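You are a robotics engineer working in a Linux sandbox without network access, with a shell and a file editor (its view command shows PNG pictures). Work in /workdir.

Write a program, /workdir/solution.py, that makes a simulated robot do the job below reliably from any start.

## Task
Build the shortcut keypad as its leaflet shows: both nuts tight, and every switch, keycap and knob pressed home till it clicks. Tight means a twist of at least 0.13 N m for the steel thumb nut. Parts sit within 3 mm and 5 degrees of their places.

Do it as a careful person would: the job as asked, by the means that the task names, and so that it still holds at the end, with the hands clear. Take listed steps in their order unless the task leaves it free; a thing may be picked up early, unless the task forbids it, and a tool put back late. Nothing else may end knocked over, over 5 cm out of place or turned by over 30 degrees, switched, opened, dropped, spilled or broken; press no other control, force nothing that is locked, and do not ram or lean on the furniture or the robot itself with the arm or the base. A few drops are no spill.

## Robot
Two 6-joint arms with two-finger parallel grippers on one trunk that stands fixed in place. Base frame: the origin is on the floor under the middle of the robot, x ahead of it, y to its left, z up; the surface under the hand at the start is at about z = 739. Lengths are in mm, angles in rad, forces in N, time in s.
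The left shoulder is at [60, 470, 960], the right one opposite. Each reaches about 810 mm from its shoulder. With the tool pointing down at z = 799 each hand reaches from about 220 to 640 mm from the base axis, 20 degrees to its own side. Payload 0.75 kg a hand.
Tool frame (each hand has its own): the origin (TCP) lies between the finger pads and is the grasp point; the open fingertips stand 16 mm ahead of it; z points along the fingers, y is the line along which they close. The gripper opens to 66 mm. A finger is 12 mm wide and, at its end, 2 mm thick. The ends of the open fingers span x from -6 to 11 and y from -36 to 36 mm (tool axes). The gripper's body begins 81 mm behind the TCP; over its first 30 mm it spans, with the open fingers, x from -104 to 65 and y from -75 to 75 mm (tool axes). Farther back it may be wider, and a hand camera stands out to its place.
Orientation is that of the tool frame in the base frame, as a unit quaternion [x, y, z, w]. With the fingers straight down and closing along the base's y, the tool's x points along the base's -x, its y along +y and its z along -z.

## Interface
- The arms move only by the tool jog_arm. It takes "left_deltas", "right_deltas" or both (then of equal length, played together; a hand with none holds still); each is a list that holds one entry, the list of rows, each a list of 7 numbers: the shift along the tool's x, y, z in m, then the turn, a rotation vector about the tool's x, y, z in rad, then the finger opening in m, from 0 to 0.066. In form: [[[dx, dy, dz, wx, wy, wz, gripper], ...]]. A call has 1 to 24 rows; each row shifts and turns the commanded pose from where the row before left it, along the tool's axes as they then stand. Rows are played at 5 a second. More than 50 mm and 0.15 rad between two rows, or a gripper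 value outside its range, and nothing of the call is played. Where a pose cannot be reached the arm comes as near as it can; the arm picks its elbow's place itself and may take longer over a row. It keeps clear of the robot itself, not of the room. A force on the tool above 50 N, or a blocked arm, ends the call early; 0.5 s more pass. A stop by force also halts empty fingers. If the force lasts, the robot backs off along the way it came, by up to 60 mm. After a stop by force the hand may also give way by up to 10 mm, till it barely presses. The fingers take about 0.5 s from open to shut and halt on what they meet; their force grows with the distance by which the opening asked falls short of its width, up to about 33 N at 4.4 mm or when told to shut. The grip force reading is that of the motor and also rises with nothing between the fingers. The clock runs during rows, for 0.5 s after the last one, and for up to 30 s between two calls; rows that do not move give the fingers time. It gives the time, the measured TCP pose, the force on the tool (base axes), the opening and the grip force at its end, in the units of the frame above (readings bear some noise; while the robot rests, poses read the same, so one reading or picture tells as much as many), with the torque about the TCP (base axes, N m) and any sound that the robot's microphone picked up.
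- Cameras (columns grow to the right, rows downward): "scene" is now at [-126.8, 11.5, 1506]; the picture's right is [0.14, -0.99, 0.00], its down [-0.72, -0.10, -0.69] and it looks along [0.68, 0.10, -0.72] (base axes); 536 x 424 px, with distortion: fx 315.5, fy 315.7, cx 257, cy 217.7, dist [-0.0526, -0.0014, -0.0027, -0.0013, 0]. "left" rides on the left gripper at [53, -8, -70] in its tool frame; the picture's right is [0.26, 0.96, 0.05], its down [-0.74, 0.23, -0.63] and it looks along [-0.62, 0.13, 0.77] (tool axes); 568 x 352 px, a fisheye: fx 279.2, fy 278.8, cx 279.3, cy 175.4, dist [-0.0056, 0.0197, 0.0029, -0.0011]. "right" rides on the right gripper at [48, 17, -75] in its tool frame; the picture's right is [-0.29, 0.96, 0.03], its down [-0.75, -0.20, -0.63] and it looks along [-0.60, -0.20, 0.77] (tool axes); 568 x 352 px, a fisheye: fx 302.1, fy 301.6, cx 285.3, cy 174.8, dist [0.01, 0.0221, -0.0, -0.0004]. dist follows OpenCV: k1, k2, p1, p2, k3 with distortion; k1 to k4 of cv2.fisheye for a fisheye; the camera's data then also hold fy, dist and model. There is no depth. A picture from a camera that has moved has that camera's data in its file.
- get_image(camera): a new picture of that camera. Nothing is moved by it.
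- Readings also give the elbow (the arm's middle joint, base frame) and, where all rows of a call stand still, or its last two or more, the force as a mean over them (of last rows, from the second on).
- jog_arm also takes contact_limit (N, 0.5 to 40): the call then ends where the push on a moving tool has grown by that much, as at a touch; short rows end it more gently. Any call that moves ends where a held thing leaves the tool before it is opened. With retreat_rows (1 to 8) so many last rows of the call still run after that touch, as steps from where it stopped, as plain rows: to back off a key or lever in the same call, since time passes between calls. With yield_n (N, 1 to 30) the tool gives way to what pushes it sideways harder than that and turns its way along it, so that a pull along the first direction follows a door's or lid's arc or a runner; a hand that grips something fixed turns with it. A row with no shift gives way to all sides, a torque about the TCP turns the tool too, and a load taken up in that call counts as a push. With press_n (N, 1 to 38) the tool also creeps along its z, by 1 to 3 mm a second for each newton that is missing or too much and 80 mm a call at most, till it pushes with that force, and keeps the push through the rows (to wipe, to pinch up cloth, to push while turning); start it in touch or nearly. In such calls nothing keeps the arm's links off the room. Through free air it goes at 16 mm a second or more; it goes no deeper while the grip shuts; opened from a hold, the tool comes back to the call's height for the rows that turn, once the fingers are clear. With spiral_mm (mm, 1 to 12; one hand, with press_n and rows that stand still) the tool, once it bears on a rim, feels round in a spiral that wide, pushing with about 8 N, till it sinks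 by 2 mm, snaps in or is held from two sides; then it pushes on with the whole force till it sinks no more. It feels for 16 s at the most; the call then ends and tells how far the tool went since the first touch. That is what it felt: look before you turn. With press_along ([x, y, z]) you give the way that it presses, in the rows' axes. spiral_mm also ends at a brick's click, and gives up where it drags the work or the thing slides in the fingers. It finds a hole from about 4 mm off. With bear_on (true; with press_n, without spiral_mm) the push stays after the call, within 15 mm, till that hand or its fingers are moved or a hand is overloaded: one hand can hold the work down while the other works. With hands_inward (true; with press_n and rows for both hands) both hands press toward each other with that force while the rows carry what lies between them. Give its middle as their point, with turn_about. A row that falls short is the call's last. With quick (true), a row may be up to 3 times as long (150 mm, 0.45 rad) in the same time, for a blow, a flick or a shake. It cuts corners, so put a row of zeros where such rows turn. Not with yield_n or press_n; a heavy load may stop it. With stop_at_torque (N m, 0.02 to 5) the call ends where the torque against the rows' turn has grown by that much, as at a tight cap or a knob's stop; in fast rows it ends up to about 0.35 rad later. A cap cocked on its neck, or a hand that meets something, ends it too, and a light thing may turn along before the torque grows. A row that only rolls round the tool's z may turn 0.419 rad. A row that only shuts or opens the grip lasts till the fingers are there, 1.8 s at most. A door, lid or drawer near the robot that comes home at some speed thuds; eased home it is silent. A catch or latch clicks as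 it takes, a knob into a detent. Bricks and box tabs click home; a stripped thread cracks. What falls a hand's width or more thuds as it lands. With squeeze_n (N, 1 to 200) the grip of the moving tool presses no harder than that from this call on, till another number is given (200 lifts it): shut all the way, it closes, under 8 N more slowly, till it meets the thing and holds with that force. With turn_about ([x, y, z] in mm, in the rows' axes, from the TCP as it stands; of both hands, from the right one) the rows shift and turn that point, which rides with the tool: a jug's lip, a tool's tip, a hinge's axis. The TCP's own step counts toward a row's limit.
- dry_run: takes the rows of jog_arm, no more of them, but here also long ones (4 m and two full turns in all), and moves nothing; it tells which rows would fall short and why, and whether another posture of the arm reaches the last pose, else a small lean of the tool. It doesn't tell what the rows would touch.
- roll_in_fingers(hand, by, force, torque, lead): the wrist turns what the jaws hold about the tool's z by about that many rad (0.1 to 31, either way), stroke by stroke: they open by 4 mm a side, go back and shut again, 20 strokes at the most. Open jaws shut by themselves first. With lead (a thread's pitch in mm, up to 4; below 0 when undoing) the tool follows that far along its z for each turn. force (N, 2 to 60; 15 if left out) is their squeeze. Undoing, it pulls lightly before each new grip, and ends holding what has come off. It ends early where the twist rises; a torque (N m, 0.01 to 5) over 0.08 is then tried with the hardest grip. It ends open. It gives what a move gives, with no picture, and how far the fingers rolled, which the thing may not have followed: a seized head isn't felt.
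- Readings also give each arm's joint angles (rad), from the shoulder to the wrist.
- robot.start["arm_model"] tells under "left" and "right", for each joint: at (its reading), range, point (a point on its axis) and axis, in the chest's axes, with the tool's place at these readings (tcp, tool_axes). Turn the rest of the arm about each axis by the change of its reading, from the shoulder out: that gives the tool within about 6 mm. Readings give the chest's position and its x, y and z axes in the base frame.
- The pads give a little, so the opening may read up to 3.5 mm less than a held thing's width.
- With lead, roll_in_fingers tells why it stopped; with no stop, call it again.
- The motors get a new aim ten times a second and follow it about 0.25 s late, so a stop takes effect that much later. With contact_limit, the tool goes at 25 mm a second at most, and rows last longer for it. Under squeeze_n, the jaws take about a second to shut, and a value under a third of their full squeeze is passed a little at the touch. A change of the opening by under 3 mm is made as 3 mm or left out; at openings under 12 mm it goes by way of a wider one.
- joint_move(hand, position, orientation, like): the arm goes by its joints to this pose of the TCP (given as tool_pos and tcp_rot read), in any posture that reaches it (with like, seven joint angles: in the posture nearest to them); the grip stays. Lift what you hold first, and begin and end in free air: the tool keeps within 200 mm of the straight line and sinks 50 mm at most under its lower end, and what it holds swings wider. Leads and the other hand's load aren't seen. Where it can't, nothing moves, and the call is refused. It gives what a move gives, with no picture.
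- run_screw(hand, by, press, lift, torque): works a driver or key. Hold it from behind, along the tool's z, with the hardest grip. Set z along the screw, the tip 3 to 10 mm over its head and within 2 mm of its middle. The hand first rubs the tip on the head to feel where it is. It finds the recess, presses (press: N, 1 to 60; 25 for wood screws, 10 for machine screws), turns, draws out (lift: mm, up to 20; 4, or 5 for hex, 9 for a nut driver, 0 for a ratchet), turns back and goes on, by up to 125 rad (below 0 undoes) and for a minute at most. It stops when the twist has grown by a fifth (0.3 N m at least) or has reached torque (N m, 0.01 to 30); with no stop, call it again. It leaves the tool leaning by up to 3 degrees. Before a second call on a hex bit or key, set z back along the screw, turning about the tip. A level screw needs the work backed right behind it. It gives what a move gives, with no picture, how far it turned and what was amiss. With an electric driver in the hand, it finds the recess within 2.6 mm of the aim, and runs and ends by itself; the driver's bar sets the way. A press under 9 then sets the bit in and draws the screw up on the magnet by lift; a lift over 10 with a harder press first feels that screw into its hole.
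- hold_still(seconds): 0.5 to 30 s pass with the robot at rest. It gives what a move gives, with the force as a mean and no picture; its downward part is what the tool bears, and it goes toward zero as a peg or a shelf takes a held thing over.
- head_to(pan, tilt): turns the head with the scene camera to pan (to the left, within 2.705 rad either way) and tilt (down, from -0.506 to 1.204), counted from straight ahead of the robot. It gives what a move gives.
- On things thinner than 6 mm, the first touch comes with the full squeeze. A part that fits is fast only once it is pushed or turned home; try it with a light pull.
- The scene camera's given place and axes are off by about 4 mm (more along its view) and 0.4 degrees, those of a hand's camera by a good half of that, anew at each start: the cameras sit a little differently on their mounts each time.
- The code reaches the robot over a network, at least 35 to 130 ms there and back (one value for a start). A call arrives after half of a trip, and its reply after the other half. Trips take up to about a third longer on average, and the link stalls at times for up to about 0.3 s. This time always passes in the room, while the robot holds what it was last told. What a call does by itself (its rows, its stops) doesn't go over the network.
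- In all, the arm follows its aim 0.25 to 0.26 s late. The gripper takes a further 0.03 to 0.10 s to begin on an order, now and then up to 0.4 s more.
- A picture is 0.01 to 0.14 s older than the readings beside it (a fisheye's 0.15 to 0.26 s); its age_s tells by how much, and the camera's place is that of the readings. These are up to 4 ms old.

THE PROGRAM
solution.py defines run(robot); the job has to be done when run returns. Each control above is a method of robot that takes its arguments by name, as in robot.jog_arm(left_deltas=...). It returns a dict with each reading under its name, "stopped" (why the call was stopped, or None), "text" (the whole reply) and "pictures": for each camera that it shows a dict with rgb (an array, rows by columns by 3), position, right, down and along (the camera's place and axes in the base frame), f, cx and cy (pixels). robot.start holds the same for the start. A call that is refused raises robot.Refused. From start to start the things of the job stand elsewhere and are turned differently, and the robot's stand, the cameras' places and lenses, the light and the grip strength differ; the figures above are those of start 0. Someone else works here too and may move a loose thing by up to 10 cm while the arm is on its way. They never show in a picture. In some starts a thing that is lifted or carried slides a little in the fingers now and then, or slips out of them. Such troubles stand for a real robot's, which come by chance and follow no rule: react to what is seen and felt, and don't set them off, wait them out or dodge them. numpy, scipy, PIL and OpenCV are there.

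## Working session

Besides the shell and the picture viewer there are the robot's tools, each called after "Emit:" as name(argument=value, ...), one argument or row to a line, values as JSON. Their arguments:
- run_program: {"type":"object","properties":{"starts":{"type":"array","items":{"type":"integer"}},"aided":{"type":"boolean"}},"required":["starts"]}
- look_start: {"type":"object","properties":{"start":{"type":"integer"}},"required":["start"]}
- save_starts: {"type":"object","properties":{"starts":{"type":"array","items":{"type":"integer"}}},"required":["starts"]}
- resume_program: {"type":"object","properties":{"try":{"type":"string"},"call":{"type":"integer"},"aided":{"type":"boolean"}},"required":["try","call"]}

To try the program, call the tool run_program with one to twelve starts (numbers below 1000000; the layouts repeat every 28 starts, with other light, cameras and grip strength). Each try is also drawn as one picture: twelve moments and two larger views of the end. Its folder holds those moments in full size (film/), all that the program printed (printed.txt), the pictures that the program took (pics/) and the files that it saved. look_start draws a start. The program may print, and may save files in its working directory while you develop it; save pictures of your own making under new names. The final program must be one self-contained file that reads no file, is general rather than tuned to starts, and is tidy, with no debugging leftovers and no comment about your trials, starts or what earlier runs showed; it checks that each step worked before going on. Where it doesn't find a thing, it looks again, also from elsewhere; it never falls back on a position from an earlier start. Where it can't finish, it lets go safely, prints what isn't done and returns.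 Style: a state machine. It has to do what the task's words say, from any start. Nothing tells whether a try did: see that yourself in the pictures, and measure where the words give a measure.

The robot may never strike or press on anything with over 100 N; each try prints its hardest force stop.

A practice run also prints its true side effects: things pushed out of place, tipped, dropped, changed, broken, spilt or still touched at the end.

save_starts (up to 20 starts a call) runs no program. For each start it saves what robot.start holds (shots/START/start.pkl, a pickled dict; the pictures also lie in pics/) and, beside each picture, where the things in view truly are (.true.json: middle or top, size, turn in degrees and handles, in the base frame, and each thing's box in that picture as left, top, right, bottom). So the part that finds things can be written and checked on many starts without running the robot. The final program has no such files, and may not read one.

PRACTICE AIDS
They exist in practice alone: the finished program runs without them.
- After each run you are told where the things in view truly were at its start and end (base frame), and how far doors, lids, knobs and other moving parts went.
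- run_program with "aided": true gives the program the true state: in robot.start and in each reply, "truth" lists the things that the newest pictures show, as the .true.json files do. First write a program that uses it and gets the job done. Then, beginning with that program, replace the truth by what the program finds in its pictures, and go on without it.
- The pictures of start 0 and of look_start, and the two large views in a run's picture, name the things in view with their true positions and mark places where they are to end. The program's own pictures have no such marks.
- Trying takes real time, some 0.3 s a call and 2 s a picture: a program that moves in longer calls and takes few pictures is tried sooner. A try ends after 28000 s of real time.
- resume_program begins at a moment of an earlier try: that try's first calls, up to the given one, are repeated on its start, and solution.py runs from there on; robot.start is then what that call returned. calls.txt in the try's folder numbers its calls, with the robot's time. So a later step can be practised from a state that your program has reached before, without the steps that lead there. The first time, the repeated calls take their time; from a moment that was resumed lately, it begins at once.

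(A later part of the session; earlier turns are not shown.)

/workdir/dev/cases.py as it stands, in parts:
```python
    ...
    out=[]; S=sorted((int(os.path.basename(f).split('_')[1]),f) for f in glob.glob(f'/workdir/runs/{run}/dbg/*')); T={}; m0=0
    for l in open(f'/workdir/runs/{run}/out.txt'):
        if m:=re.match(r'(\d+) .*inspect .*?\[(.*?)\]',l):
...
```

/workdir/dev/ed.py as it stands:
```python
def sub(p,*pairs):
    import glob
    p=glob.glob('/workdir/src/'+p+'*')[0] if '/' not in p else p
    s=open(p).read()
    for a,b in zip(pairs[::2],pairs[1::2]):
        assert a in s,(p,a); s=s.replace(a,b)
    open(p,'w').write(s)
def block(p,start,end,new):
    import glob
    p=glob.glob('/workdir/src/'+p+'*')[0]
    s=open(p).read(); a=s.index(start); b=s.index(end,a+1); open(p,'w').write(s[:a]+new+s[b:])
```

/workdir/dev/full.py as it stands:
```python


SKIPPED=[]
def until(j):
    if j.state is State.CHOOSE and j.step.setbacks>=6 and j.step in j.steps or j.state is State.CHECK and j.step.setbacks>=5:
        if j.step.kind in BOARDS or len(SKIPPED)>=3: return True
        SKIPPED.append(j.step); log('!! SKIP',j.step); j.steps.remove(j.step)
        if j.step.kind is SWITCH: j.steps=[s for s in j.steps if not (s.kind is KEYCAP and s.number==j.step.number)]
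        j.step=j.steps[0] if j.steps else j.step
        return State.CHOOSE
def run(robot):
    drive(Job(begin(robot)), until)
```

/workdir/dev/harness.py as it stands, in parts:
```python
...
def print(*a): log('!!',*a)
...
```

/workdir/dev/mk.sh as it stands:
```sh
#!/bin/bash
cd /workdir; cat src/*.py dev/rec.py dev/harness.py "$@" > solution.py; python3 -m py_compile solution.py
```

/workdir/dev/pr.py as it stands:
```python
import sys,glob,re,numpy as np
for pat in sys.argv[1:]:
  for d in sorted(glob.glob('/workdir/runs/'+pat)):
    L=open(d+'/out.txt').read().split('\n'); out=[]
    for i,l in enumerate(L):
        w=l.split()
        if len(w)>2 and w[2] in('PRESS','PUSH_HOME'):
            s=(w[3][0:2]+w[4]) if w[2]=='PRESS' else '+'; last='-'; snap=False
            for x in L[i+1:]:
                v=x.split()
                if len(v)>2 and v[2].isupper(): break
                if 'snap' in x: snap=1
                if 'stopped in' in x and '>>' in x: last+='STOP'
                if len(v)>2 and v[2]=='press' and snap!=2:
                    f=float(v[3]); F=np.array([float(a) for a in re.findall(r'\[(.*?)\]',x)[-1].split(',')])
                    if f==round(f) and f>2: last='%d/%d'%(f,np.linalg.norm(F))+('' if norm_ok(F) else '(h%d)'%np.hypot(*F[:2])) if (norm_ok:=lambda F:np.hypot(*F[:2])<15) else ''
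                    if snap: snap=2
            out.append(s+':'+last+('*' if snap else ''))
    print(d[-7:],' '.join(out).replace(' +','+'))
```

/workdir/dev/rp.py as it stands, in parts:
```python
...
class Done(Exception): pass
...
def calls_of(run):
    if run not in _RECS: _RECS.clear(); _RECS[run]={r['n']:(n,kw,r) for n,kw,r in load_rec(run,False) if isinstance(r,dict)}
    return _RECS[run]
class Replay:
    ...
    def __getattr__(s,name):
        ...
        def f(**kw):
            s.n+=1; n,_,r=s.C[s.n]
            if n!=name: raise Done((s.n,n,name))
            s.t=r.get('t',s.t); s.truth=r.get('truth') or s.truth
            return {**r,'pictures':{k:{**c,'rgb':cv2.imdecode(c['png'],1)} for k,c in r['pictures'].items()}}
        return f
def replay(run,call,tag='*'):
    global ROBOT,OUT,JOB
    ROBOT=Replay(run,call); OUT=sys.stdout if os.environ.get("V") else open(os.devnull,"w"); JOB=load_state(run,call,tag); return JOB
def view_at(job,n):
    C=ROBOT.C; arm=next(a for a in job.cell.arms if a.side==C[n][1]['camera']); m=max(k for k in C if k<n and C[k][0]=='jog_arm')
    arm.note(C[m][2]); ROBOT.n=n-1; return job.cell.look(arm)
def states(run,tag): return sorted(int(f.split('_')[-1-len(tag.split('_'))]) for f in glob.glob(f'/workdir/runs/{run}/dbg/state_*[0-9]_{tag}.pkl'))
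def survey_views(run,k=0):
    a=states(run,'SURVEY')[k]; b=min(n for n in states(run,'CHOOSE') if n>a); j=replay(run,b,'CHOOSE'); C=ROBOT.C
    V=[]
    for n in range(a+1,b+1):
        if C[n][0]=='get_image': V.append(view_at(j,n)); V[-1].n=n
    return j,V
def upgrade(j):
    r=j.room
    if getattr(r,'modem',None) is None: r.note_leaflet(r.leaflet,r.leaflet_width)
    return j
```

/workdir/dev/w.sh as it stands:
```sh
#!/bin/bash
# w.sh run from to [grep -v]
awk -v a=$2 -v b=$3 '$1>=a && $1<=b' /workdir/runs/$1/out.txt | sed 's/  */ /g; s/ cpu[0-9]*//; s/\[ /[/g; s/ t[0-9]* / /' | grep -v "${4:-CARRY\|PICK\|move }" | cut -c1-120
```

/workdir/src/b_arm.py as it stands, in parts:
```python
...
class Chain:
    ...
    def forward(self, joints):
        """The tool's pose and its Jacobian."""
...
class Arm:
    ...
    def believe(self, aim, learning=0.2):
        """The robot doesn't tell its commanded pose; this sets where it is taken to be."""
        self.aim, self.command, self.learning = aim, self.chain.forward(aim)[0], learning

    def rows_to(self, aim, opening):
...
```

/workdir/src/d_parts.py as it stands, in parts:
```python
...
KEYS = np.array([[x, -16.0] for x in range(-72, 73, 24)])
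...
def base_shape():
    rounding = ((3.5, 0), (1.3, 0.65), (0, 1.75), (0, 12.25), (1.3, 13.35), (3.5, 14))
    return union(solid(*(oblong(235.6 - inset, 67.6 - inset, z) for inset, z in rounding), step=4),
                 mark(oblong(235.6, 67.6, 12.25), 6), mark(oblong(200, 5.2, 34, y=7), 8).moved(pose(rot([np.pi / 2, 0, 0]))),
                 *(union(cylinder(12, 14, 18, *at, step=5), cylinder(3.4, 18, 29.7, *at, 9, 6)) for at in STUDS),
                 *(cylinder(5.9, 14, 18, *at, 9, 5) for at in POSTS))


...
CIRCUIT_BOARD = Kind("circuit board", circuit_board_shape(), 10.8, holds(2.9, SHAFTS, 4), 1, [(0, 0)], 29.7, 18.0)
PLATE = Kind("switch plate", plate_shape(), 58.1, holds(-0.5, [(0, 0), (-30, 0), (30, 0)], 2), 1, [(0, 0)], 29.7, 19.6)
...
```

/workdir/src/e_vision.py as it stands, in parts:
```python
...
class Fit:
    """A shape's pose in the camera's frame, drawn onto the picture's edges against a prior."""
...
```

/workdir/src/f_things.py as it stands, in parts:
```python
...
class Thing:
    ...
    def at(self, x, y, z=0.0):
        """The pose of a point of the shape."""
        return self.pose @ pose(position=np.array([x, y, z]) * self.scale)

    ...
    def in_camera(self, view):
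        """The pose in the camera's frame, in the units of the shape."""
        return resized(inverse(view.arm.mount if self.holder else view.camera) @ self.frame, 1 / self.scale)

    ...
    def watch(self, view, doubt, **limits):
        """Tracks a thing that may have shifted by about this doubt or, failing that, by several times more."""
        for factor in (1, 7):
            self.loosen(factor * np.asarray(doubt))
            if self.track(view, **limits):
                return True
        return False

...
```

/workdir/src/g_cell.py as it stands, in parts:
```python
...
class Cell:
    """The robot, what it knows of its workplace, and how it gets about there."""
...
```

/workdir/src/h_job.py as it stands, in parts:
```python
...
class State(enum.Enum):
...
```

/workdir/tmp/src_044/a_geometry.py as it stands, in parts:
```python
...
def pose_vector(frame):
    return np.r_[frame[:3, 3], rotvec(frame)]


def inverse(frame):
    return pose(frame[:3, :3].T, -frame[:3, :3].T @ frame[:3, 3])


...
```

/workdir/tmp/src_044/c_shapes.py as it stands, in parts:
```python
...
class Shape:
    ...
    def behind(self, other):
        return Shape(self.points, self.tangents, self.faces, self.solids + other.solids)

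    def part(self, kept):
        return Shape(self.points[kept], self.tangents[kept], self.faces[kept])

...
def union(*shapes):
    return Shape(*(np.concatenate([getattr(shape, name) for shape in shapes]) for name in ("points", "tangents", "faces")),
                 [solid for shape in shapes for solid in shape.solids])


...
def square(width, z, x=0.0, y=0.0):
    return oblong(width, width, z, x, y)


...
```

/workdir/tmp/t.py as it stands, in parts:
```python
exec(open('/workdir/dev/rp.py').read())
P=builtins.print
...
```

View /workdir/tmp/m.png

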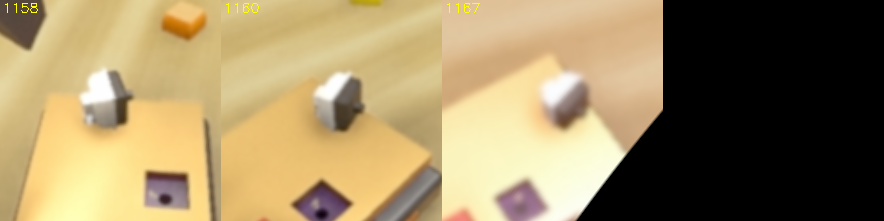

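```bash
cd /workdir && cat > dev/smoke.py <<'E'
# runs every saved kind of state once against a loose replay; only crashes matter
exec(open('/workdir/dev/rp.py').read())
def loose(s,name):
    if name.startswith('__'): raise AttributeError(name)
    def f(**kw):
        c=[n for n in s.C if n>s.n and s.C[n][0]==name and s.C[n][1].get('camera')==kw.get('camera')]
        if not c: raise Done()
        nxt=s.C.get(s.n+1)
        if name=='jog_arm' and nxt[0]!=name: n=max(n for n in s.C if n<=s.n and s.C[n][0]==name)
        else: n=s.n=c[0]
        r=s.C[n][2]
        return {**r,'pictures':{k:{**c,'rgb':cv2.imdecode(c['png'],1)} for k,c in r['pictures'].items()}}
    return f
Replay.__getattr__=loose
run=sys.argv[1]
for st in State:
    L=states(run,st.name)
    if st.name=='SURVEY' and len(sys.argv)<3: continue
    for n in sorted(set(L[:1]+L[len(L)//4:][:1]+L[-1:])):
        j=upgrade(replay(run,n,st.name)); s=st; out=[]
        try:
            for _ in range(3):
                s=getattr(j,s.name.lower())(); out.append(s and s.name)
                if s in (None,State.SURVEY): break
        except (Trouble,Done) as e: out.append(str(e))
        except Exception: out.append(traceback.format_exc())
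        builtins.print(st.name,n,j.step,*out)
E
time python3 dev/smoke.py 044_start36 2>&1 | cut -c1-150
```

```text
CHOOSE 93 thumb nut 1 MAKE_ROOM FIND PLAN
CHOOSE 299 circuit board MAKE_ROOM SLIDE CHOOSE
CHOOSE 1388 knob 2 FINISH None
SLIDE 299 circuit board CHOOSE MAKE_ROOM FIND
SLIDE 466 thumb nut 1 CHOOSE MAKE_ROOM FIND
PLAN 97 thumb nut 1 PICK SET_DOWN CHOOSE
PLAN 278 knob 2 PICK SET_DOWN CHOOSE
PLAN 1350 knob 2 PICK CARRY SEAT
SET_DOWN 106 thumb nut 2 CHOOSE MAKE_ROOM FIND
SET_DOWN 158 keycap 1 CHOOSE MAKE_ROOM FIND
SET_DOWN 647 thumb nut 2 RECOVER CHOOSE MAKE_ROOM
CARRY 332 circuit board the keypad is not where it was
CARRY 788 switch 1 SEAT PRESS CHECK
CARRY 1358 knob 2 SEAT PRESS CHECK
THREAD 337 circuit board CHECK TICK_OFF CHOOSE
THREAD 374 switch plate CHECK TICK_OFF SURVEY
SEAT 505 thumb nut 1 PRESS CHECK TIGHTEN
SEAT 875 switch 2 PRESS CHECK TICK_OFF
SEAT 1363 knob 2 PRESS CHECK PUSH_HOME
START_THREAD 510 thumb nut 1 Traceback (most recent call last):
  File "/workdir/dev/smoke.py", line 23, in <module>
    s=getattr(j,s.name.lower())(); out.append(s and s.name)
  File "/workdir/src/h_job.py", line 486, in start_thread
    self.let_go()
    ~~~~~~~~~~~^^
  File "/workdir/src/h_job.py", line 171, in let_go
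    self.arm.move(raised(self.arm.tool, rise), step=10, free=False)
    ~~~~~~~~~~~~~^^^^^^^^^^^^^^^^^^^^^^^^^^^^^^^^^^^^^^^^^^^^^^^^^^
  File "harness", line 39, in g
  File "/workdir/src/b_arm.py", line 270, in move
    self.play(aims, opening)
    ~~~~~~~~~^^^^^^^^^^^^^^^
  File "/workdir/src/b_arm.py", line 240, in play
    rows += self.rows_to(aims.pop(0), opening)
            ~~~~~~~~~~~~^^^^^^^^^^^^^^^^^^^^^^
  File "/workdir/src/b_arm.py", line 216, in rows_to
    return self.rows_to((self.aim + aim) / 2, opening) + self.rows_to(aim, opening)
           ~~~~~~~~~~~~^^^^^^^^^^^^^^^^^^^^^^^^^^^^^^^
  File "/workdir/src/b_arm.py", line 216, in rows_to
    return self.rows_to((self.aim + aim) / 2, opening) + self.rows_to(aim, opening)
           ~~~~~~~~~~~~^^^^^^^^^^^^^^^^^^^^^^^^^^^^^^^
  File "/workdir/src/b_arm.py", line 216, in rows_to
    return self.rows_to((self.aim + aim) / 2, opening) + self.rows_to(aim, opening)
           ~~~~~~~~~~~~^^^^^^^^^^^^^^^^^^^^^^^^^^^^^^^
  [Previous line repeated 986 more times]
  File "/workdir/src/b_arm.py", line 214, in rows_to
    step = pose_vector(inverse(self.command) @ self.chain.forward(aim.clip(*self.chain.limits))[0]) * (aim is not self.aim)
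                                               ~~~~~~~~~~~~~~~~~~^^^^^^^^^^^^^^^^^^^^^^^^^^^^^^
  File "/workdir/src/b_arm.py", line 78, in forward
    return tool, np.vstack([np.cross(axes, tool[:3, 3] - points).T, axes.T])
                            ~~~~~~~~^^^^^^^^^^^^^^^^^^^^^^^^^^^^
    a = moveaxis(a, axisa, -1)
    source = normalize_axis_tuple(source, a.ndim, 'source')
    axis = tuple(normalize_axis_index(ax, ndim, argname) for ax in axis)
                ^^^^^^^^^^^^^^^^^^^^^^^^^^^^^^^^^^^^^^^^^^^^^^^^^^^^^^^^
RecursionError: maximum recursion depth exceeded

START_THREAD 690 thumb nut 2 CHECK it does not sit at its place
TIGHTEN 517 thumb nut 1 CHECK TICK_OFF CHOOSE
TIGHTEN 697 thumb nut 2 CHECK TICK_OFF CHOOSE
PRESS 797 switch 1 CHECK TICK_OFF CHOOSE
PRESS 959 switch 5 CHECK PUSH_HOME the keypad is not where it was
PRESS 1367 knob 2 CHECK PUSH_HOME TICK_OFF
PUSH_HOME 970 switch 5 the keypad is not where it was
PUSH_HOME 1022 switch 6 the keypad is not where it was
PUSH_HOME 1379 knob 2 TICK_OFF CHOOSE FINISH
CHECK 351 switch plate TICK_OFF CHOOSE FIND
CHECK 770 switch 1 TICK_OFF CHOOSE FIND
CHECK 1374 knob 2 PUSH_HOME TICK_OFF CHOOSE
RECOVER 644 thumb nut 2 SET_DOWN RECOVER CHOOSE
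RECOVER 661 thumb nut 2 CHOOSE MAKE_ROOM FIND
real	0m29.703s
user	0m29.607s
sys	0m0.208s
```

```bash
cd /workdir && python3 - <<'E'
exec(open('dev/ed.py').read())
sub('b_arm',"""        step = pose_vector(inverse(self.command) @ self.chain.forward(aim.clip(*self.chain.limits))[0]) * (aim is not self.aim)
""","""        moves, aim = aim is not self.aim, aim.clip(*self.chain.limits)
        step = pose_vector(inverse(self.command) @ self.chain.forward(aim)[0]) * moves
""",
"""        self.aim, self.command, self.learning = aim, self.chain.forward(aim)[0], learning
""","""        self.aim, self.learning = aim.clip(*self.chain.limits), learning
        self.command = self.chain.forward(self.aim)[0]
""")
E
dev/mk.sh dev/full.py; cp -r src tmp/src_048
```

```text
(no output)
```

Emit:
run_program(
  starts=[42,43,44,45,46,47,48,49],
  aided=true,
)

```text
start 42: the program ran to its end; ended at 2908 s after 1763 calls; force stops 0; side effects: none; picture: runs/048_start42/film.png
truly, at the start (base frame, mm): keypad base middle [488.0, -34.0, 744.0], turned -100.0 degrees; keypad circuit board middle [287.0, 191.0, 740.0], turned 90.0 degrees; switch plate middle [350.0, -152.0, 742.0], turned 91.0 degrees; steel thumb nut middle [430.0, -176.0, 734.0], turned -177.0 degrees; steel thumb nut middle [439.0, -298.0, 734.0], turned 74.0 degrees; pink key switch middle [572.0, 221.0, 738.0], turned 97.0 degrees; orange key switch middle [406.0, 48.0, 738.0], turned 138.0 degrees; yellow key switch middle [564.0, 9.0, 738.0], turned -155.0 degrees; red key switch middle [461.0, 249.0, 738.0], turned 91.0 degrees; green key switch middle [556.0, -47.0, 738.0], turned -111.0 degrees; blue key switch middle [369.0, 244.0, 738.0], turned -85.0 degrees; white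 key switch middle [390.0, 15.0, 738.0], turned 171.0 degrees; pink keycap middle [425.0, -247.0, 734.0], turned 53.0 degrees; orange keycap middle [414.0, -38.0, 734.0], turned -62.0 degrees; yellow keycap middle [345.0, 207.0, 734.0], turned 85.0 degrees; red keycap middle [413.0, -120.0, 734.0], turned -107.0 degrees
truly, at the end (base frame, mm): keypad base middle [433.0, -86.0, 744.0], turned -91.0 degrees; keypad circuit board middle [433.0, -86.0, 758.0], turned -91.0 degrees; switch plate middle [433.0, -86.0, 752.0], turned -91.0 degrees; steel thumb nut middle [447.0, 11.0, 759.0], turned 171.0 degrees; steel thumb nut middle [443.0, -184.0, 759.0], turned 13.0 degrees; pink key switch middle [419.0, -15.0, 756.0], turned -92.0 degrees; orange key switch middle [418.0, -39.0, 756.0], turned -2.0 degrees; yellow key switch middle [418.0, -63.0, 759.0], turned -24.0 degrees; red key switch middle [418.0, -86.0, 756.0], turned 179.0 degrees; green key switch middle [417.0, -109.0, 756.0], turned -91.0 degrees; blue key switch middle [329.0, 275.0, 738.0], turned -47.0 degrees; white key switch middle [365.0, -386.0, 737.0], turned 120.0 degrees; pink keycap middle [419.0, -15.0, 766.0], turned -92.0 degrees; orange keycap middle [418.0, -39.0, 766.0], turned -1.0 degrees; yellow keycap middle [345.0, 207.0, 734.0], turned 85.0 degrees; red keycap middle [418.0, -86.0, 766.0], turned -1.0 degrees

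start 43: the program ran to its end; ended at 2670 s after 1644 calls; force stops 0; side effects: none; picture: runs/048_start43/film.png
truly, at the start (base frame, mm): keypad base middle [467.0, 90.0, 745.0], turned -86.0 degrees; keypad circuit board middle [370.0, 309.0, 750.0], turned -103.0 degrees; switch plate middle [315.0, 32.0, 743.0], turned -99.0 degrees; steel thumb nut middle [330.0, 395.0, 735.0], turned 59.0 degrees; steel thumb nut middle [233.0, -55.0, 735.0], turned -154.0 degrees; green key switch middle [546.0, 112.0, 739.0], turned -26.0 degrees; orange key switch middle [509.0, 266.0, 739.0], turned -123.0 degrees; yellow key switch middle [480.0, 249.0, 739.0], turned -62.0 degrees; red key switch middle [729.0, 300.0, 739.0], turned -54.0 degrees; blue key switch middle [297.0, 257.0, 739.0], turned 120.0 degrees; pink key switch middle [534.0, 310.0, 745.0], turned 75.0 degrees; white key switch middle [479.0, 426.0, 739.0], turned 59.0 degrees; green keycap middle [534.0, 54.0, 735.0], turned -101.0 degrees; orange keycap middle [358.0, -64.0, 735.0], turned -101.0 degrees; yellow keycap middle [512.0, -61.0, 735.0], turned 149.0 degrees; red keycap middle [428.0, 269.0, 735.0], turned 20.0 degrees
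truly, at the end (base frame, mm): keypad base middle [454.0, 11.0, 745.0], turned -89.0 degrees; keypad circuit board middle [453.0, 11.0, 758.0], turned -89.0 degrees; switch plate middle [454.0, 11.0, 752.0], turned -89.0 degrees; steel thumb nut middle [464.0, 106.0, 759.0], turned -11.0 degrees; steel thumb nut middle [467.0, -84.0, 759.0], turned 15.0 degrees; orange key switch middle [438.0, 56.0, 756.0], turned 91.0 degrees; yellow key switch middle [438.0, 34.0, 756.0], turned 91.0 degrees; red key switch middle [439.0, 194.0, 737.0], turned -2.0 degrees; blue key switch middle [439.0, -12.0, 756.0], turned -88.0 degrees; white key switch middle [440.0, -58.0, 756.0], turned -90.0 degrees; green keycap middle [438.0, 79.0, 766.0], turned -180.0 degrees; orange keycap middle [438.0, 56.0, 766.0], turned -90.0 degrees; yellow keycap middle [438.0, 34.0, 766.0], turned -89.0 degrees; red keycap middle [428.0, 269.0, 735.0], turned 20.0 degrees; blue keycap middle [439.0, -12.0, 766.0], turned 1.0 degrees; pink keycap middle [366.0, 164.0, 735.0], turned -89.0 degrees

start 44: the program ran to its end; ended at 1833 s after 1186 calls; force stops 1, the hardest at 50 N; side effects: none; picture: runs/048_start44/film.png
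truly, at the start (base frame, mm): keypad base middle [470.0, -113.0, 756.0], turned -110.0 degrees; keypad circuit board middle [346.0, 30.0, 762.0], turned -100.0 degrees; switch plate middle [272.0, -226.0, 755.0], turned 77.0 degrees; steel thumb nut middle [480.0, 193.0, 747.0], turned -178.0 degrees; steel thumb nut middle [430.0, -408.0, 747.0], turned 123.0 degrees; blue key switch middle [424.0, -14.0, 751.0], turned 67.0 degrees; orange key switch middle [417.0, 71.0, 751.0], turned 16.0 degrees; yellow key switch middle [373.0, 207.0, 751.0], turned 66.0 degrees; green key switch middle [486.0, 100.0, 756.0], turned -34.0 degrees; pink key switch middle [592.0, 71.0, 751.0], turned 102.0 degrees; red key switch middle [560.0, -58.0, 751.0], turned 6.0 degrees; white key switch middle [532.0, 150.0, 756.0], turned 28.0 degrees; blue keycap middle [386.0, -302.0, 747.0], turned -158.0 degrees; orange keycap middle [483.0, -292.0, 747.0], turned -173.0 degrees; yellow keycap middle [291.0, -451.0, 747.0], turned 45.0 degrees; green keycap middle [354.0, -237.0, 747.0], turned 130.0 degrees
truly, at the end (base frame, mm): keypad base middle [379.0, -24.0, 756.0], turned -88.0 degrees; keypad circuit board middle [379.0, -25.0, 770.0], turned -88.0 degrees; switch plate middle [379.0, -24.0, 764.0], turned -88.0 degrees; steel thumb nut middle [387.0, 72.0, 771.0], turned -92.0 degrees; steel thumb nut middle [394.0, -120.0, 771.0], turned 16.0 degrees; yellow key switch middle [363.0, -2.0, 768.0], turned 3.0 degrees; green key switch middle [364.0, -25.0, 768.0], turned -177.0 degrees; blue keycap middle [361.0, 44.0, 778.0], turned 93.0 degrees; orange keycap middle [362.0, 21.0, 778.0], turned -88.0 degrees; yellow keycap middle [363.0, -2.0, 778.0], turned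 -177.0 degrees; green keycap middle [364.0, -25.0, 778.0], turned -178.0 degrees; pink keycap middle [365.0, -48.0, 778.0], turned 2.0 degrees; red keycap middle [366.0, -71.0, 778.0], turned -178.0 degrees; white keycap middle [367.0, -94.0, 778.0], turned -87.0 degrees; black knob middle [393.0, 10.0, 777.0], turned -10.0 degrees; black knob middle [396.0, -58.0, 777.0], turned -60.0 degrees

start 45: the program ran to its end; ended at 1836 s after 1184 calls; force stops 0; side effects: none; picture: runs/048_start45/film.png
truly, at the start (base frame, mm): keypad base middle [443.0, 78.0, 748.0], turned -109.0 degrees; keypad circuit board middle [372.0, 270.0, 753.0], turned 111.0 degrees; switch plate middle [313.0, -68.0, 745.0], turned 86.0 degrees; steel thumb nut middle [550.0, -196.0, 737.0], turned 33.0 degrees; steel thumb nut middle [503.0, -100.0, 737.0], turned -23.0 degrees; blue key switch middle [537.0, 130.0, 742.0], turned 66.0 degrees; orange key switch middle [496.0, 375.0, 742.0], turned 149.0 degrees; yellow key switch middle [261.0, 212.0, 742.0], turned -93.0 degrees; green key switch middle [677.0, 318.0, 742.0], turned 120.0 degrees; pink key switch middle [295.0, 80.0, 742.0], turned -31.0 degrees; red key switch middle [520.0, 231.0, 747.0], turned -121.0 degrees; white key switch middle [618.0, 283.0, 742.0], turned 86.0 degrees; blue keycap middle [550.0, 77.0, 737.0], turned -93.0 degrees; orange keycap middle [391.0, -127.0, 737.0], turned -101.0 degrees; yellow keycap middle [462.0, -241.0, 737.0], turned -97.0 degrees; green keycap middle [421.0, -180.0, 737.0], turned -14.0 degrees
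truly, at the end (base frame, mm): keypad base middle [414.0, 42.0, 748.0], turned -108.0 degrees; keypad circuit board middle [415.0, 43.0, 762.0], turned -108.0 degrees; switch plate middle [414.0, 43.0, 756.0], turned -108.0 degrees; steel thumb nut middle [396.0, -57.0, 763.0], turned 78.0 degrees; steel thumb nut middle [456.0, 134.0, 763.0], turned 16.0 degrees; blue key switch middle [421.0, 116.0, 759.0], turned 71.0 degrees; orange key switch middle [414.0, 93.0, 759.0], turned -108.0 degrees; yellow key switch middle [407.0, 70.0, 759.0], turned 72.0 degrees; white key switch middle [377.0, -21.0, 759.0], turned 163.0 degrees; blue keycap middle [421.0, 116.0, 770.0], turned -18.0 degrees; orange keycap middle [414.0, 93.0, 770.0], turned -18.0 degrees; yellow keycap middle [407.0, 70.0, 770.0], turned 72.0 degrees; green keycap middle [399.0, 48.0, 770.0], turned -19.0 degrees; pink keycap middle [392.0, 25.0, 770.0], turned 71.0 degrees; red keycap middle [384.0, 2.0, 770.0], turned -17.0 degrees; white keycap middle [377.0, -21.0, 770.0], turned -109.0 degrees

start 46: the program ran to its end; ended at 2605 s after 1699 calls; force stops 0; side effects: none; picture: runs/048_start46/film.png
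truly, at the start (base frame, mm): keypad base middle [519.0, 73.0, 755.0], turned -72.0 degrees; keypad circuit board middle [304.0, 138.0, 760.0], turned 104.0 degrees; switch plate middle [369.0, -116.0, 753.0], turned -82.0 degrees; steel thumb nut middle [506.0, -282.0, 745.0], turned -28.0 degrees; steel thumb nut middle [323.0, -164.0, 745.0], turned 122.0 degrees; pink key switch middle [464.0, -84.0, 749.0], turned 34.0 degrees; orange key switch middle [390.0, 58.0, 749.0], turned 111.0 degrees; yellow key switch middle [442.0, 40.0, 749.0], turned 97.0 degrees; green key switch middle [268.0, 278.0, 749.0], turned -9.0 degrees; blue key switch middle [392.0, 165.0, 749.0], turned -97.0 degrees; white key switch middle [471.0, 238.0, 755.0], turned 130.0 degrees; pink keycap middle [712.0, -261.0, 745.0], turned -100.0 degrees; orange keycap middle [456.0, -278.0, 745.0], turned -90.0 degrees; yellow keycap middle [545.0, 264.0, 745.0], turned 10.0 degrees; green keycap middle [569.0, -151.0, 745.0], turned -135.0 degrees; red keycap middle [402.0, -253.0, 745.0], turned -171.0 degrees
truly, at the end (base frame, mm): keypad base middle [444.0, 78.0, 755.0], turned -89.0 degrees; keypad circuit board middle [444.0, 78.0, 769.0], turned -89.0 degrees; switch plate middle [444.0, 78.0, 763.0], turned -88.0 degrees; steel thumb nut middle [458.0, -20.0, 770.0], turned 65.0 degrees; steel thumb nut middle [454.0, 177.0, 770.0], turned -69.0 degrees; pink key switch middle [426.0, 149.0, 769.0], turned -89.0 degrees; orange key switch middle [427.0, 125.0, 769.0], turned 92.0 degrees; blue key switch middle [430.0, 30.0, 767.0], turned 1.0 degrees; white key switch middle [430.0, 7.0, 767.0], turned -88.0 degrees; orange keycap middle [456.0, -278.0, 745.0], turned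 -90.0 degrees; yellow keycap middle [428.0, 101.0, 777.0], turned -89.0 degrees; green keycap middle [428.0, 78.0, 777.0], turned -89.0 degrees; red keycap middle [429.0, 54.0, 777.0], turned -178.0 degrees; blue keycap middle [430.0, 30.0, 777.0], turned -178.0 degrees; white keycap middle [430.0, 7.0, 777.0], turned -178.0 degrees; black knob middle [459.0, 113.0, 776.0], turned -138.0 degrees

start 47: the program ran to its end; ended at 2220 s after 1430 calls; force stops 0; side effects: none; picture: runs/048_start47/film.png
truly, at the start (base frame, mm): keypad base middle [562.0, -29.0, 756.0], turned -103.0 degrees; keypad circuit board middle [392.0, 176.0, 762.0], turned 66.0 degrees; switch plate middle [319.0, -103.0, 754.0], turned 74.0 degrees; steel thumb nut middle [382.0, -133.0, 746.0], turned -140.0 degrees; steel thumb nut middle [439.0, -140.0, 746.0], turned 49.0 degrees; orange key switch middle [608.0, 121.0, 750.0], turned -67.0 degrees; yellow key switch middle [448.0, 169.0, 750.0], turned -98.0 degrees; green key switch middle [430.0, 101.0, 750.0], turned 70.0 degrees; pink key switch middle [611.0, 268.0, 750.0], turned 18.0 degrees; red key switch middle [320.0, 172.0, 750.0], turned 103.0 degrees; white key switch middle [700.0, 236.0, 750.0], turned -115.0 degrees; blue keycap middle [393.0, -188.0, 745.0], turned -1.0 degrees; orange keycap middle [518.0, -267.0, 745.0], turned 148.0 degrees; yellow keycap middle [458.0, -267.0, 745.0], turned -102.0 degrees; green keycap middle [456.0, 49.0, 745.0], turned -45.0 degrees; pink keycap middle [519.0, -178.0, 745.0], turned -73.0 degrees
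truly, at the end (base frame, mm): keypad base middle [434.0, 6.0, 756.0], turned -101.0 degrees; keypad circuit board middle [433.0, 6.0, 770.0], turned -101.0 degrees; switch plate middle [434.0, 6.0, 763.0], turned -101.0 degrees; steel thumb nut middle [465.0, 101.0, 771.0], turned -168.0 degrees; steel thumb nut middle [426.0, -94.0, 771.0], turned 51.0 degrees; yellow key switch middle [423.0, 32.0, 767.0], turned -101.0 degrees; green key switch middle [418.0, 9.0, 767.0], turned -101.0 degrees; blue keycap middle [432.0, 79.0, 777.0], turned -11.0 degrees; orange keycap middle [427.0, 56.0, 777.0], turned 168.0 degrees; yellow keycap middle [423.0, 32.0, 777.0], turned 169.0 degrees; green keycap middle [418.0, 9.0, 777.0], turned 169.0 degrees; pink keycap middle [413.0, -14.0, 777.0], turned -11.0 degrees; red keycap middle [409.0, -38.0, 777.0], turned 168.0 degrees; white keycap middle [404.0, -61.0, 777.0], turned -12.0 degrees; black knob middle [442.0, -32.0, 776.0], turned -39.0 degrees; black knob middle [456.0, 38.0, 776.0], turned -170.0 degrees

start 48: the program ran to its end; ended at 2316 s after 1516 calls; force stops 0; side effects: none; picture: runs/048_start48/film.png
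truly, at the start (base frame, mm): keypad base middle [508.0, 8.0, 758.0], turned -85.0 degrees; keypad circuit board middle [382.0, -96.0, 753.0], turned 86.0 degrees; switch plate middle [337.0, 189.0, 765.0], turned -91.0 degrees; steel thumb nut middle [437.0, -38.0, 748.0], turned -130.0 degrees; steel thumb nut middle [407.0, 168.0, 748.0], turned -82.0 degrees; green key switch middle [591.0, 235.0, 752.0], turned -28.0 degrees; orange key switch middle [652.0, 304.0, 752.0], turned 152.0 degrees; yellow key switch middle [575.0, 41.0, 752.0], turned 151.0 degrees; red key switch middle [400.0, 246.0, 752.0], turned 46.0 degrees; pink key switch middle [553.0, 156.0, 752.0], turned 87.0 degrees; blue key switch middle [419.0, 296.0, 752.0], turned 2.0 degrees; white key switch middle [399.0, 77.0, 752.0], turned -103.0 degrees; green keycap middle [334.0, -246.0, 748.0], turned 53.0 degrees; orange keycap middle [591.0, 128.0, 748.0], turned -63.0 degrees; red keycap middle [438.0, -203.0, 748.0], turned 7.0 degrees; pink keycap middle [529.0, -311.0, 748.0], turned -65.0 degrees
truly, at the end (base frame, mm): keypad base middle [414.0, 15.0, 758.0], turned -91.0 degrees; keypad circuit board middle [414.0, 14.0, 771.0], turned -91.0 degrees; switch plate middle [414.0, 15.0, 765.0], turned -91.0 degrees; steel thumb nut middle [424.0, -81.0, 772.0], turned 131.0 degrees; green key switch middle [399.0, 83.0, 769.0], turned -90.0 degrees; orange key switch middle [399.0, 60.0, 769.0], turned 89.0 degrees; yellow key switch middle [399.0, 38.0, 769.0], turned 89.0 degrees; red key switch middle [399.0, 15.0, 769.0], turned 179.0 degrees; pink key switch middle [398.0, -8.0, 769.0], turned 89.0 degrees; blue key switch middle [398.0, -31.0, 769.0], turned 89.0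 degrees; white key switch middle [398.0, -54.0, 769.0], turned -90.0 degrees; green keycap middle [399.0, 83.0, 779.0], turned -91.0 degrees; orange keycap middle [399.0, 60.0, 779.0], turned -1.0 degrees; yellow keycap middle [399.0, 38.0, 779.0], turned -90.0 degrees; red keycap middle [399.0, 15.0, 779.0], turned -92.0 degrees; pink keycap middle [398.0, -8.0, 779.0], turned 179.0 degrees

start 49: the program ran to its end; ended at 2058 s after 1359 calls; force stops 0; side effects: none; picture: runs/048_start49/film.png
truly, at the start (base frame, mm): keypad base middle [493.0, -58.0, 758.0], turned -85.0 degrees; keypad circuit board middle [329.0, -165.0, 754.0], turned -83.0 degrees; switch plate middle [324.0, 99.0, 763.0], turned 88.0 degrees; steel thumb nut middle [392.0, -243.0, 748.0], turned 21.0 degrees; steel thumb nut middle [387.0, -21.0, 748.0], turned -91.0 degrees; blue key switch middle [480.0, 102.0, 752.0], turned -87.0 degrees; orange key switch middle [547.0, 235.0, 752.0], turned 92.0 degrees; yellow key switch middle [382.0, 119.0, 752.0], turned -115.0 degrees; green key switch middle [538.0, 97.0, 752.0], turned -145.0 degrees; pink key switch middle [612.0, 278.0, 752.0], turned -145.0 degrees; red key switch middle [384.0, 263.0, 752.0], turned 130.0 degrees; white key switch middle [424.0, 132.0, 752.0], turned -146.0 degrees; blue keycap middle [391.0, -131.0, 748.0], turned 92.0 degrees; orange keycap middle [269.0, -190.0, 748.0], turned 13.0 degrees; yellow keycap middle [437.0, -234.0, 748.0], turned 152.0 degrees; green keycap middle [509.0, -323.0, 748.0], turned 101.0 degrees
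truly, at the end (base frame, mm): keypad base middle [388.0, -27.0, 758.0], turned -89.0 degrees; keypad circuit board middle [388.0, -27.0, 772.0], turned -89.0 degrees; switch plate middle [388.0, -27.0, 766.0], turned -89.0 degrees; steel thumb nut middle [400.0, -123.0, 773.0], turned -129.0 degrees; steel thumb nut middle [398.0, 69.0, 773.0], turned 116.0 degrees; blue key switch middle [372.0, 42.0, 772.0], turned -179.0 degrees; orange key switch middle [372.0, 19.0, 772.0], turned 1.0 degrees; yellow key switch middle [372.0, -4.0, 772.0], turned -179.0 degrees; green key switch middle [373.0, -27.0, 769.0], turned -179.0 degrees; pink key switch middle [373.0, -50.0, 772.0], turned -179.0 degrees; white key switch middle [424.0, 132.0, 752.0], turned -146.0 degrees; blue keycap middle [260.0, -14.0, 748.0], turned 120.0 degrees; orange keycap middle [269.0, -190.0, 748.0], turned 13.0 degrees; yellow keycap middle [437.0, -234.0, 748.0], turned 152.0 degrees; green keycap middle [509.0, -323.0, 748.0], turned 101.0 degrees; pink keycap middle [278.0, 250.0, 748.0], turned -64.0 degrees
```

```bash
cd /workdir; grep '!!\|END' runs/048*/out.txt | sed 's/runs.048_start//; s/.out.txt//' | cut -c1-130
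```

```text
42:744 t1240 !! switch 3: the keypad is not where it was
42:907 t1545 !! switch 3: it did not click
42:913 t1551 !! SKIP switch 3
42:1027 t1735 !! switch 6: the left arm was stopped: stopped in row 5 (left hand): the held thing left the tool; the commanded pos
42:1245 t2119 !! SKIP switch 6
42:1524 t2554 !! SKIP switch 7
42:1763 t2908 END
43:196 t332 !! circuit board: it does not sit at its place
43:226 t364 !! circuit board: it has slipped
43:1069 t1712 !! switch 4: it does not sink into its seat
43:1090 t1743 !! SKIP switch 4
43:1361 t2256 !! switch 6: it does not sink into its seat
43:1382 t2288 !! SKIP switch 6
43:1644 t2670 END
44:216 t365 !! switch plate: the right arm was stopped: stopped in row 17 (right hand): the force on the tool passed its limit at 
44:999 t1555 !! keycap 5: the hand does not get down to it
44:1186 t1833 END
45:124 t220 !! circuit board: it does not go onto the studs
45:770 t1193 !! switch 6: the left arm was stopped: stopped in row 13 (left hand): the held thing left the tool; the commanded pos
45:1184 t1836 END
46:674 t1027 !! switch 1: it did not click
46:699 t1063 !! switch 1: it did not click
46:724 t1100 !! switch 1: it did not click
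46:753 t1140 !! switch 1: it did not click
46:779 t1178 !! switch 1: it did not click
46:785 t1184 !! SKIP switch 1
46:834 t1257 !! switch 2: it did not click
46:859 t1294 !! switch 2: it did not click
46:887 t1335 !! switch 2: it did not click
46:914 t1374 !! switch 2: it did not click
46:941 t1413 !! switch 2: it did not click
46:947 t1419 !! SKIP switch 2
46:1303 t1994 !! keycap 5: it did not click
46:1332 t2031 !! keycap 5: it did not click
46:1342 t2044 !! keycap 5: it does not sit at its place
46:1699 t2605 END
47:948 t1476 !! switch 7: it does not sit at its place
47:1034 t1620 !! switch 7: the fingers missed it
47:1430 t2220 END
48:404 t635 !! thumb nut 1: the left arm was stopped: stopped in row 2 (left hand): the held thing left the tool; the commanded po
48:1513 t2311 !! SKIP knob 2
48:1516 t2316 END
49:231 t384 !! circuit board: it does not go onto the studs
49:682 t1028 !! switch 1: it did not click
49:709 t1074 !! switch 1: it did not click
49:736 t1119 !! switch 1: it did not click
49:763 t1164 !! switch 1: it did not click
49:790 t1209 !! switch 1: it did not click
49:797 t1220 !! SKIP switch 1
49:845 t1288 !! switch 2: it did not click
49:872 t1332 !! switch 2: it did not click
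49:901 t1379 !! switch 2: it did not click
49:928 t1424 !! switch 2: it did not click
49:955 t1469 !! switch 2: it did not click
49:962 t1480 !! SKIP switch 2
49:1012 t1554 !! switch 3: it did not click
49:1038 t1590 !! switch 3: it did not click
49:1063 t1624 !! switch 3: it did not click
49:1088 t1659 !! switch 3: it did not click
49:1113 t1694 !! switch 3: it did not click
49:1119 t1700 !! SKIP switch 3
49:1276 t1945 !! switch 5: it did not click
49:1301 t1980 !! switch 5: it did not click
49:1326 t2015 !! switch 5: it did not click
49:1353 t2052 !! switch 5: it did not click
49:1359 t2058 END
```

```bash
cd /workdir && dev/w.sh 048_start49 640 710 "move \|FIND\|CARRY\|PICK" | head -50; python3 dev/pr.py '048*' | cut -c1-420
```

```text
646 gap 13.5
649 fit part s0.41 v0.64 m1.3 [-0.1 0.7 -1.6 -0. 1.4 0.2]
649 at [0.3 -1. 45.2 -0.4 1.5 0.2] | blue key 371 42 z44 yaw-180 tilt2
651 fit part s0.44 v0.67 m0.6 [-0. 0.2 -0.2 0.2 -0.4 -0. ]
651 at [-1.2 -0.4 27.4 0. -0.1 -0.2] | blue key 371 43 z27 yaw-180 tilt2
651 SEAT switch 1
653 fit part s0.46 v0.65 m0.3 [-0. 0.1 0. 0.2 0.3 0.2]
653 at [-0.3 2.6 21.5 0.9 0.1 0.2] | blue key 374 42 z21 yaw-180 tilt1
656 fit part s0.45 v0.64 m0.4 [-0.1 -0. 0.5 0.1 -0.4 0.1]
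656 at [-0.3 0.7 19.4 -0.1 -0.3 0.1] | blue key 372 42 z19 yaw-180 tilt3
656 PRESS switch 1
657 press 8 [-0.5 0.9 18.9 -0. -0.1 0.1] [6.4, -7.2, 15.3]
658 press 14 [-0.6 0.9 18.8 -0.1 -0.1 0.1] [0.4, -0.2, 16.5]
659 press 20 [-0.7 0.8 18.8 -0.1 -0.1 0.1] [-2.9, 2.7, 21.7]
660 press 26 [-0.8 0.8 18.7 -0.1 -0.1 0.1] [-1.3, 2.6, 26.0]
661 press 1.0 [-0.8 0.6 18.8 -0.2 -0.1 0.1] [0.1, -0.2, 6.7]
663 CHECK switch 1
667 fit keypad s0.44 v0.75 m0.5 [-0.1 0.1 -0.1 -0. -0. -0.1]
667 sits [-0.3 0.1 19.1 -0.1 1.4 -0.1] | blue key 372 42 z19 yaw-179 tilt2
667 PUSH_HOME switch 1
669 fit keypad s0.49 v0.40 m1.8 [-0.1 1. -0.6 0. -0.1 0.1]
673 press 8 [-0.2 -0.3 19.2 -0.1 1.4 -0.2] [2.9, -4.3, 11.3]
674 press 14 [-0.2 -0.3 19.2 -0.1 1.4 -0.2] [0.1, 0.3, 17.8]
675 press 20 [-0.2 -0.3 19.2 -0.1 1.4 -0.2] [4.5, -5.3, 22.4]
676 press 26 [-0.2 -0.3 19.2 -0.1 1.4 -0.2] [-0.4, 1.5, 29.0]
677 press 30 [-0.2 -0.3 19.2 -0.1 1.4 -0.2] [-0.7, 1.0, 28.9]
678 press 34 [-0.2 -0.3 19.2 -0.1 1.4 -0.2] [4.5, -4.8, 32.4]
679 press 38 [-0.2 -0.3 19.2 -0.1 1.4 -0.2] [-1.3, 1.0, 40.7]
680 press 42 [-0.2 -0.3 19.2 -0.1 1.4 -0.2] [9.8, -12.5, 46.9]
681 press 1.0 [-0.2 -0.3 19.2 -0.1 1.4 -0.2] [-1.1, 2.6, 12.2]
682 !! switch 1: it did not click
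682 RECOVER switch 1
689 CHECK switch 1
694 fit keypad s0.49 v0.77 m1.5 [-0.6 0.5 0.2 -0. -0. 0.1]
694 sits [-0.3 -0.3 20.3 0.5 1.6 -0. ] | blue key 372 42 z19 yaw-179 tilt2
694 PUSH_HOME switch 1
696 fit keypad s0.50 v0.40 m1.6 [0. 0.4 -0.7 0. -0.1 0.3]
700 press 8 [-0.4 -0.3 20.5 0.5 1.6 -0.2] [2.7, -3.4, 11.0]
701 press 14 [-0.4 -0.3 20.5 0.5 1.6 -0.2] [3.6, -4.3, 18.9]
702 press 20 [-0.4 -0.3 20.5 0.5 1.6 -0.2] [4.0, -6.3, 23.8]
703 press 26 [-0.4 -0.3 20.5 0.5 1.6 -0.2] [7.2, -10.0, 30.8]
704 press 30 [-0.4 -0.3 20.5 0.5 1.6 -0.2] [2.6, -3.1, 31.6]
705 press 34 [-0.4 -0.3 20.5 0.5 1.6 -0.2] [6.6, -9.3, 37.3]
706 press 38 [-0.4 -0.3 20.5 0.5 1.6 -0.2] [0.8, -1.0, 42.0]
707 press 42 [-0.4 -0.3 20.5 0.5 1.6 -0.2] [7.9, -11.8, 43.6]
708 press 1.0 [-0.4 -0.3 20.5 0.5 1.6 -0.2] [-1.8, 1.0, 11.3]
709 !! switch 1: it did not click
709 RECOVER switch 1
start42 sw1:26/29* sw2:26/28* sw3:26/24+:42/45 sw4:26/25* sw5:26/23+:26/22* ke1:26/22+:20/26(h15)* ke2:26/28* ke4:20/18* ke5:26/23+:30/27* kn1:26/28+:30/31* kn2:26/24+:26/29*
start43 sw1:26/30* sw2:20/17* sw3:26/25+:-* sw5:14/18* sw7:14/19* ke1:20/18* ke2:8/7* ke3:26/33(h18)* ke5:20/25(h16)* ke7:20/17* kn1:26/23* kn2:26/26+:26/27*
start44 sw1:26/23+:26/27* sw2:26/26* sw3:26/28* sw4:26/25* sw5:26/24+:26/25* sw6:26/26+:26/30* sw7:26/24* ke1:26/28(h15)* ke2:26/28* ke3:26/27+:26/23* ke4:26/27* ke5:26/29* ke6:26/27+:30/26* ke7:26/28* kn1:26/23+:30/28* kn2:26/28*
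start45 sw1:14/17* sw2:8/11* sw3:8/6* sw4:8/8* sw5:8/16* sw6:8/11* sw7:- ke1:8/14* ke2:- ke3:8/16* ke4:8/18* ke5:14/14* ke6:8/19* ke7:8/17* kn1:14/14* kn2:14/10*
start46 sw1:26/25+:42/45+:42/48+:42/40+:42/43+:42/40 sw2:26/27+:38/44(h17)+:42/48(h18)+:42/48(h18)+:42/41+:42/45 sw3:26/25+:26/22* sw4:26/32(h15)+:20/16* sw5:26/24+:20/20* sw6:26/23+:26/21* sw7:20/22* ke3:14/12* ke4:8/20(h15)* ke5:26/26+:42/48(h23)+:42/41 ke5:26/24* ke6:26/24+:20/24* ke7:26/27(h15)+:38/30* kn1:26/22+:20/19* kn2:26/23+:20/18*
start47 sw1:26/29* sw2:26/23+:26/26* sw3:26/27+:26/23* sw4:26/28+:20/25* sw5:26/24+:30/34* sw6:14/16* sw7:26/24 sw7:26/27* ke1:26/30* ke2:26/27* ke3:26/25+:26/21* ke4:26/24+:26/25* ke5:26/27* ke6:20/18* ke7:20/22* kn1:26/22+:14/22* kn2:20/20*
start48 sw1:26/30* sw2:26/27+:20/26* sw3:26/26+:20/24* sw4:26/31(h15)+:26/26* sw5:26/23+:20/23* sw6:26/32+:20/17* sw7:26/24* ke1:14/13* ke2:26/23+:30/26* ke3:20/18* ke4:8/20(h16)* ke5:14/13* ke6:26/24+:20/25* ke7:26/23+:20/27* kn1:14/9* kn2:14/9*
start49 sw1:26/26+:42/49(h15)+:42/45+:42/49+:42/47+:42/48 sw2:26/29+:42/44+:42/45+:42/40+:42/39+:42/41 sw3:26/24+:38/43+:42/43+:42/45+:42/43+:42/34 sw4:26/24+:-* sw5:26/24+:42/39+:42/43+:42/44+:42/45
```

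```bash
cd /workdir && cat > dev/al.py <<'E'
# offset of the PCB against the plate, from the close views
exec(open('/workdir/dev/rp.py').read())
P=builtins.print
plate=PLATE.shape.at(0,0,19.6); pcb=CIRCUIT_BOARD.shape.at(0,0,18)
def through(points,eye):
    q=points+(eye-points)*((24.6-points[:,2:])/(eye[2]-points[:,2:]))
    return (points[:,2]>24.6)|(np.abs(q[:,None,:2]-KEYS).max(-1).min(-1)<6)
for run in sys.argv[1:]:
    L=open(f'/workdir/runs/{run}/out.txt').read().split('\n'); C=calls_of(run)
    for l in L:
        w=l.split()
        if len(w)>3 and w[2]=='CHECK' and w[4] in('plate','nut'):
            n=int(w[0]); j=replay(run,n,'CHECK'); out=[]
            for m in [m for m in range(n+1,n+9) if C[m][0]=='get_image'][:2]:
                v=view_at(j,m); k=j.keypad; k.shape=union(base_shape(),plate,pcb); k.watch(v,Cell.NUDGE*3,support=0.3,in_view=0.1); E=k.in_camera(v)
                f=Fit(v,plate.part(plate.points[:,2]>24).behind(pcb),E,E,np.diag(np.square([1,1,.3,.001,.001,.01])))
                holes=pcb.part(through(pcb.points,inverse(f.pose)[:3,3])&(pcb.points[:,2]<20))
                g=Fit(v,holes,f.pose,f.pose,np.diag(np.square([1,1,.001,1e-5,1e-5,.005])),(3,2,2)); x=g.points[:,0].mean() if g.support else 0
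                out.append('x%4.0f: %5.2f %5.2f s%.1f'%(x,g.change[0],g.change[1]+x*g.change[5],g.support))
            P(run[-2:],n,*w[4:6],' | '.join(out))
E
python3 dev/al.py 048_start49 048_start46 048_start42 048_start45 048_start44
```

```text
49 309 plate cpu46 x   9: -0.75 -1.11 s0.8 | x  -0: -0.64 -1.32 s0.7
49 411 nut 1 x -28: -0.25 -0.01 s0.7 | x  -8:  0.13 -0.01 s0.9
49 512 nut 1 x -28: -0.06 -0.12 s0.7 | x  -8:  0.39 -0.17 s0.9
49 541 nut 2 x   8:  0.18 -0.07 s0.8 | x  21:  0.37  0.13 s0.8
49 625 nut 2 x   8:  0.59  0.10 s0.8 | x  28:  0.78  0.17 s0.8
46 264 plate cpu44 x  -0:  0.65  0.25 s0.9 | x -22:  0.55  0.31 s0.8
46 370 nut 1 x -21: -0.07  0.22 s0.8 | x  -8:  0.41  0.05 s0.8
46 482 nut 1 x -28:  0.08  0.30 s0.7 | x  -8:  0.48  0.12 s0.8
46 514 nut 2 x  -7:  0.17  0.30 s0.8 | x  28:  0.24  0.12 s0.8
46 620 nut 2 x  -2:  0.58  0.41 s0.8 | x  28:  0.98  0.22 s0.8
42 157 plate cpu40 x  -0:  0.35  0.26 s0.9 | x -12:  0.41  0.01 s0.7
42 401 nut 1 x -26: -0.48 -0.01 s0.7 | x  -8:  0.05 -0.06 s0.9
42 497 nut 1 x -28: -0.08 -0.17 s0.7 | x  -8:  0.14 -0.10 s0.9
42 526 nut 2 x   8:  0.00 -0.04 s0.8 | x  21:  0.05 -0.03 s0.8
42 622 nut 2 x   8:  0.12 -0.05 s0.8 | x  26:  0.27  0.04 s0.8
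45 270 plate cpu42 x  -0: -0.50 -0.05 s0.9 | x  -9: -0.55  0.07 s0.9
45 384 nut 1 x -62: -0.29 -0.13 s0.9 | x -63: -0.31  0.29 s0.6
45 472 nut 1 x   0:  0.00  0.00 s0.0 | x   0:  0.00  0.00 s0.0
45 502 nut 2 x  17: -0.04 -0.10 s0.9 | x  28: -0.31 -0.16 s0.8
45 591 nut 2 x  21: -0.10 -0.12 s0.8 | x  28: -0.13 -0.15 s0.8
44 203 plate cpu37 x  -0: -0.08  0.69 s0.8 | x -12: -0.18  0.48 s0.9
44 350 nut 1 x -21:  0.01 -0.07 s0.8 | x -13:  0.13 -0.06 s0.8
44 457 nut 1 x -26:  0.19  0.14 s0.8 | x -14:  0.49 -0.09 s0.8
44 488 nut 2 x   3:  0.39  0.01 s0.9 | x  18:  0.40 -0.06 s0.7
44 587 nut 2 x   3:  0.31 -0.09 s0.9 | x  21:  0.31 -0.03 s0.7
```

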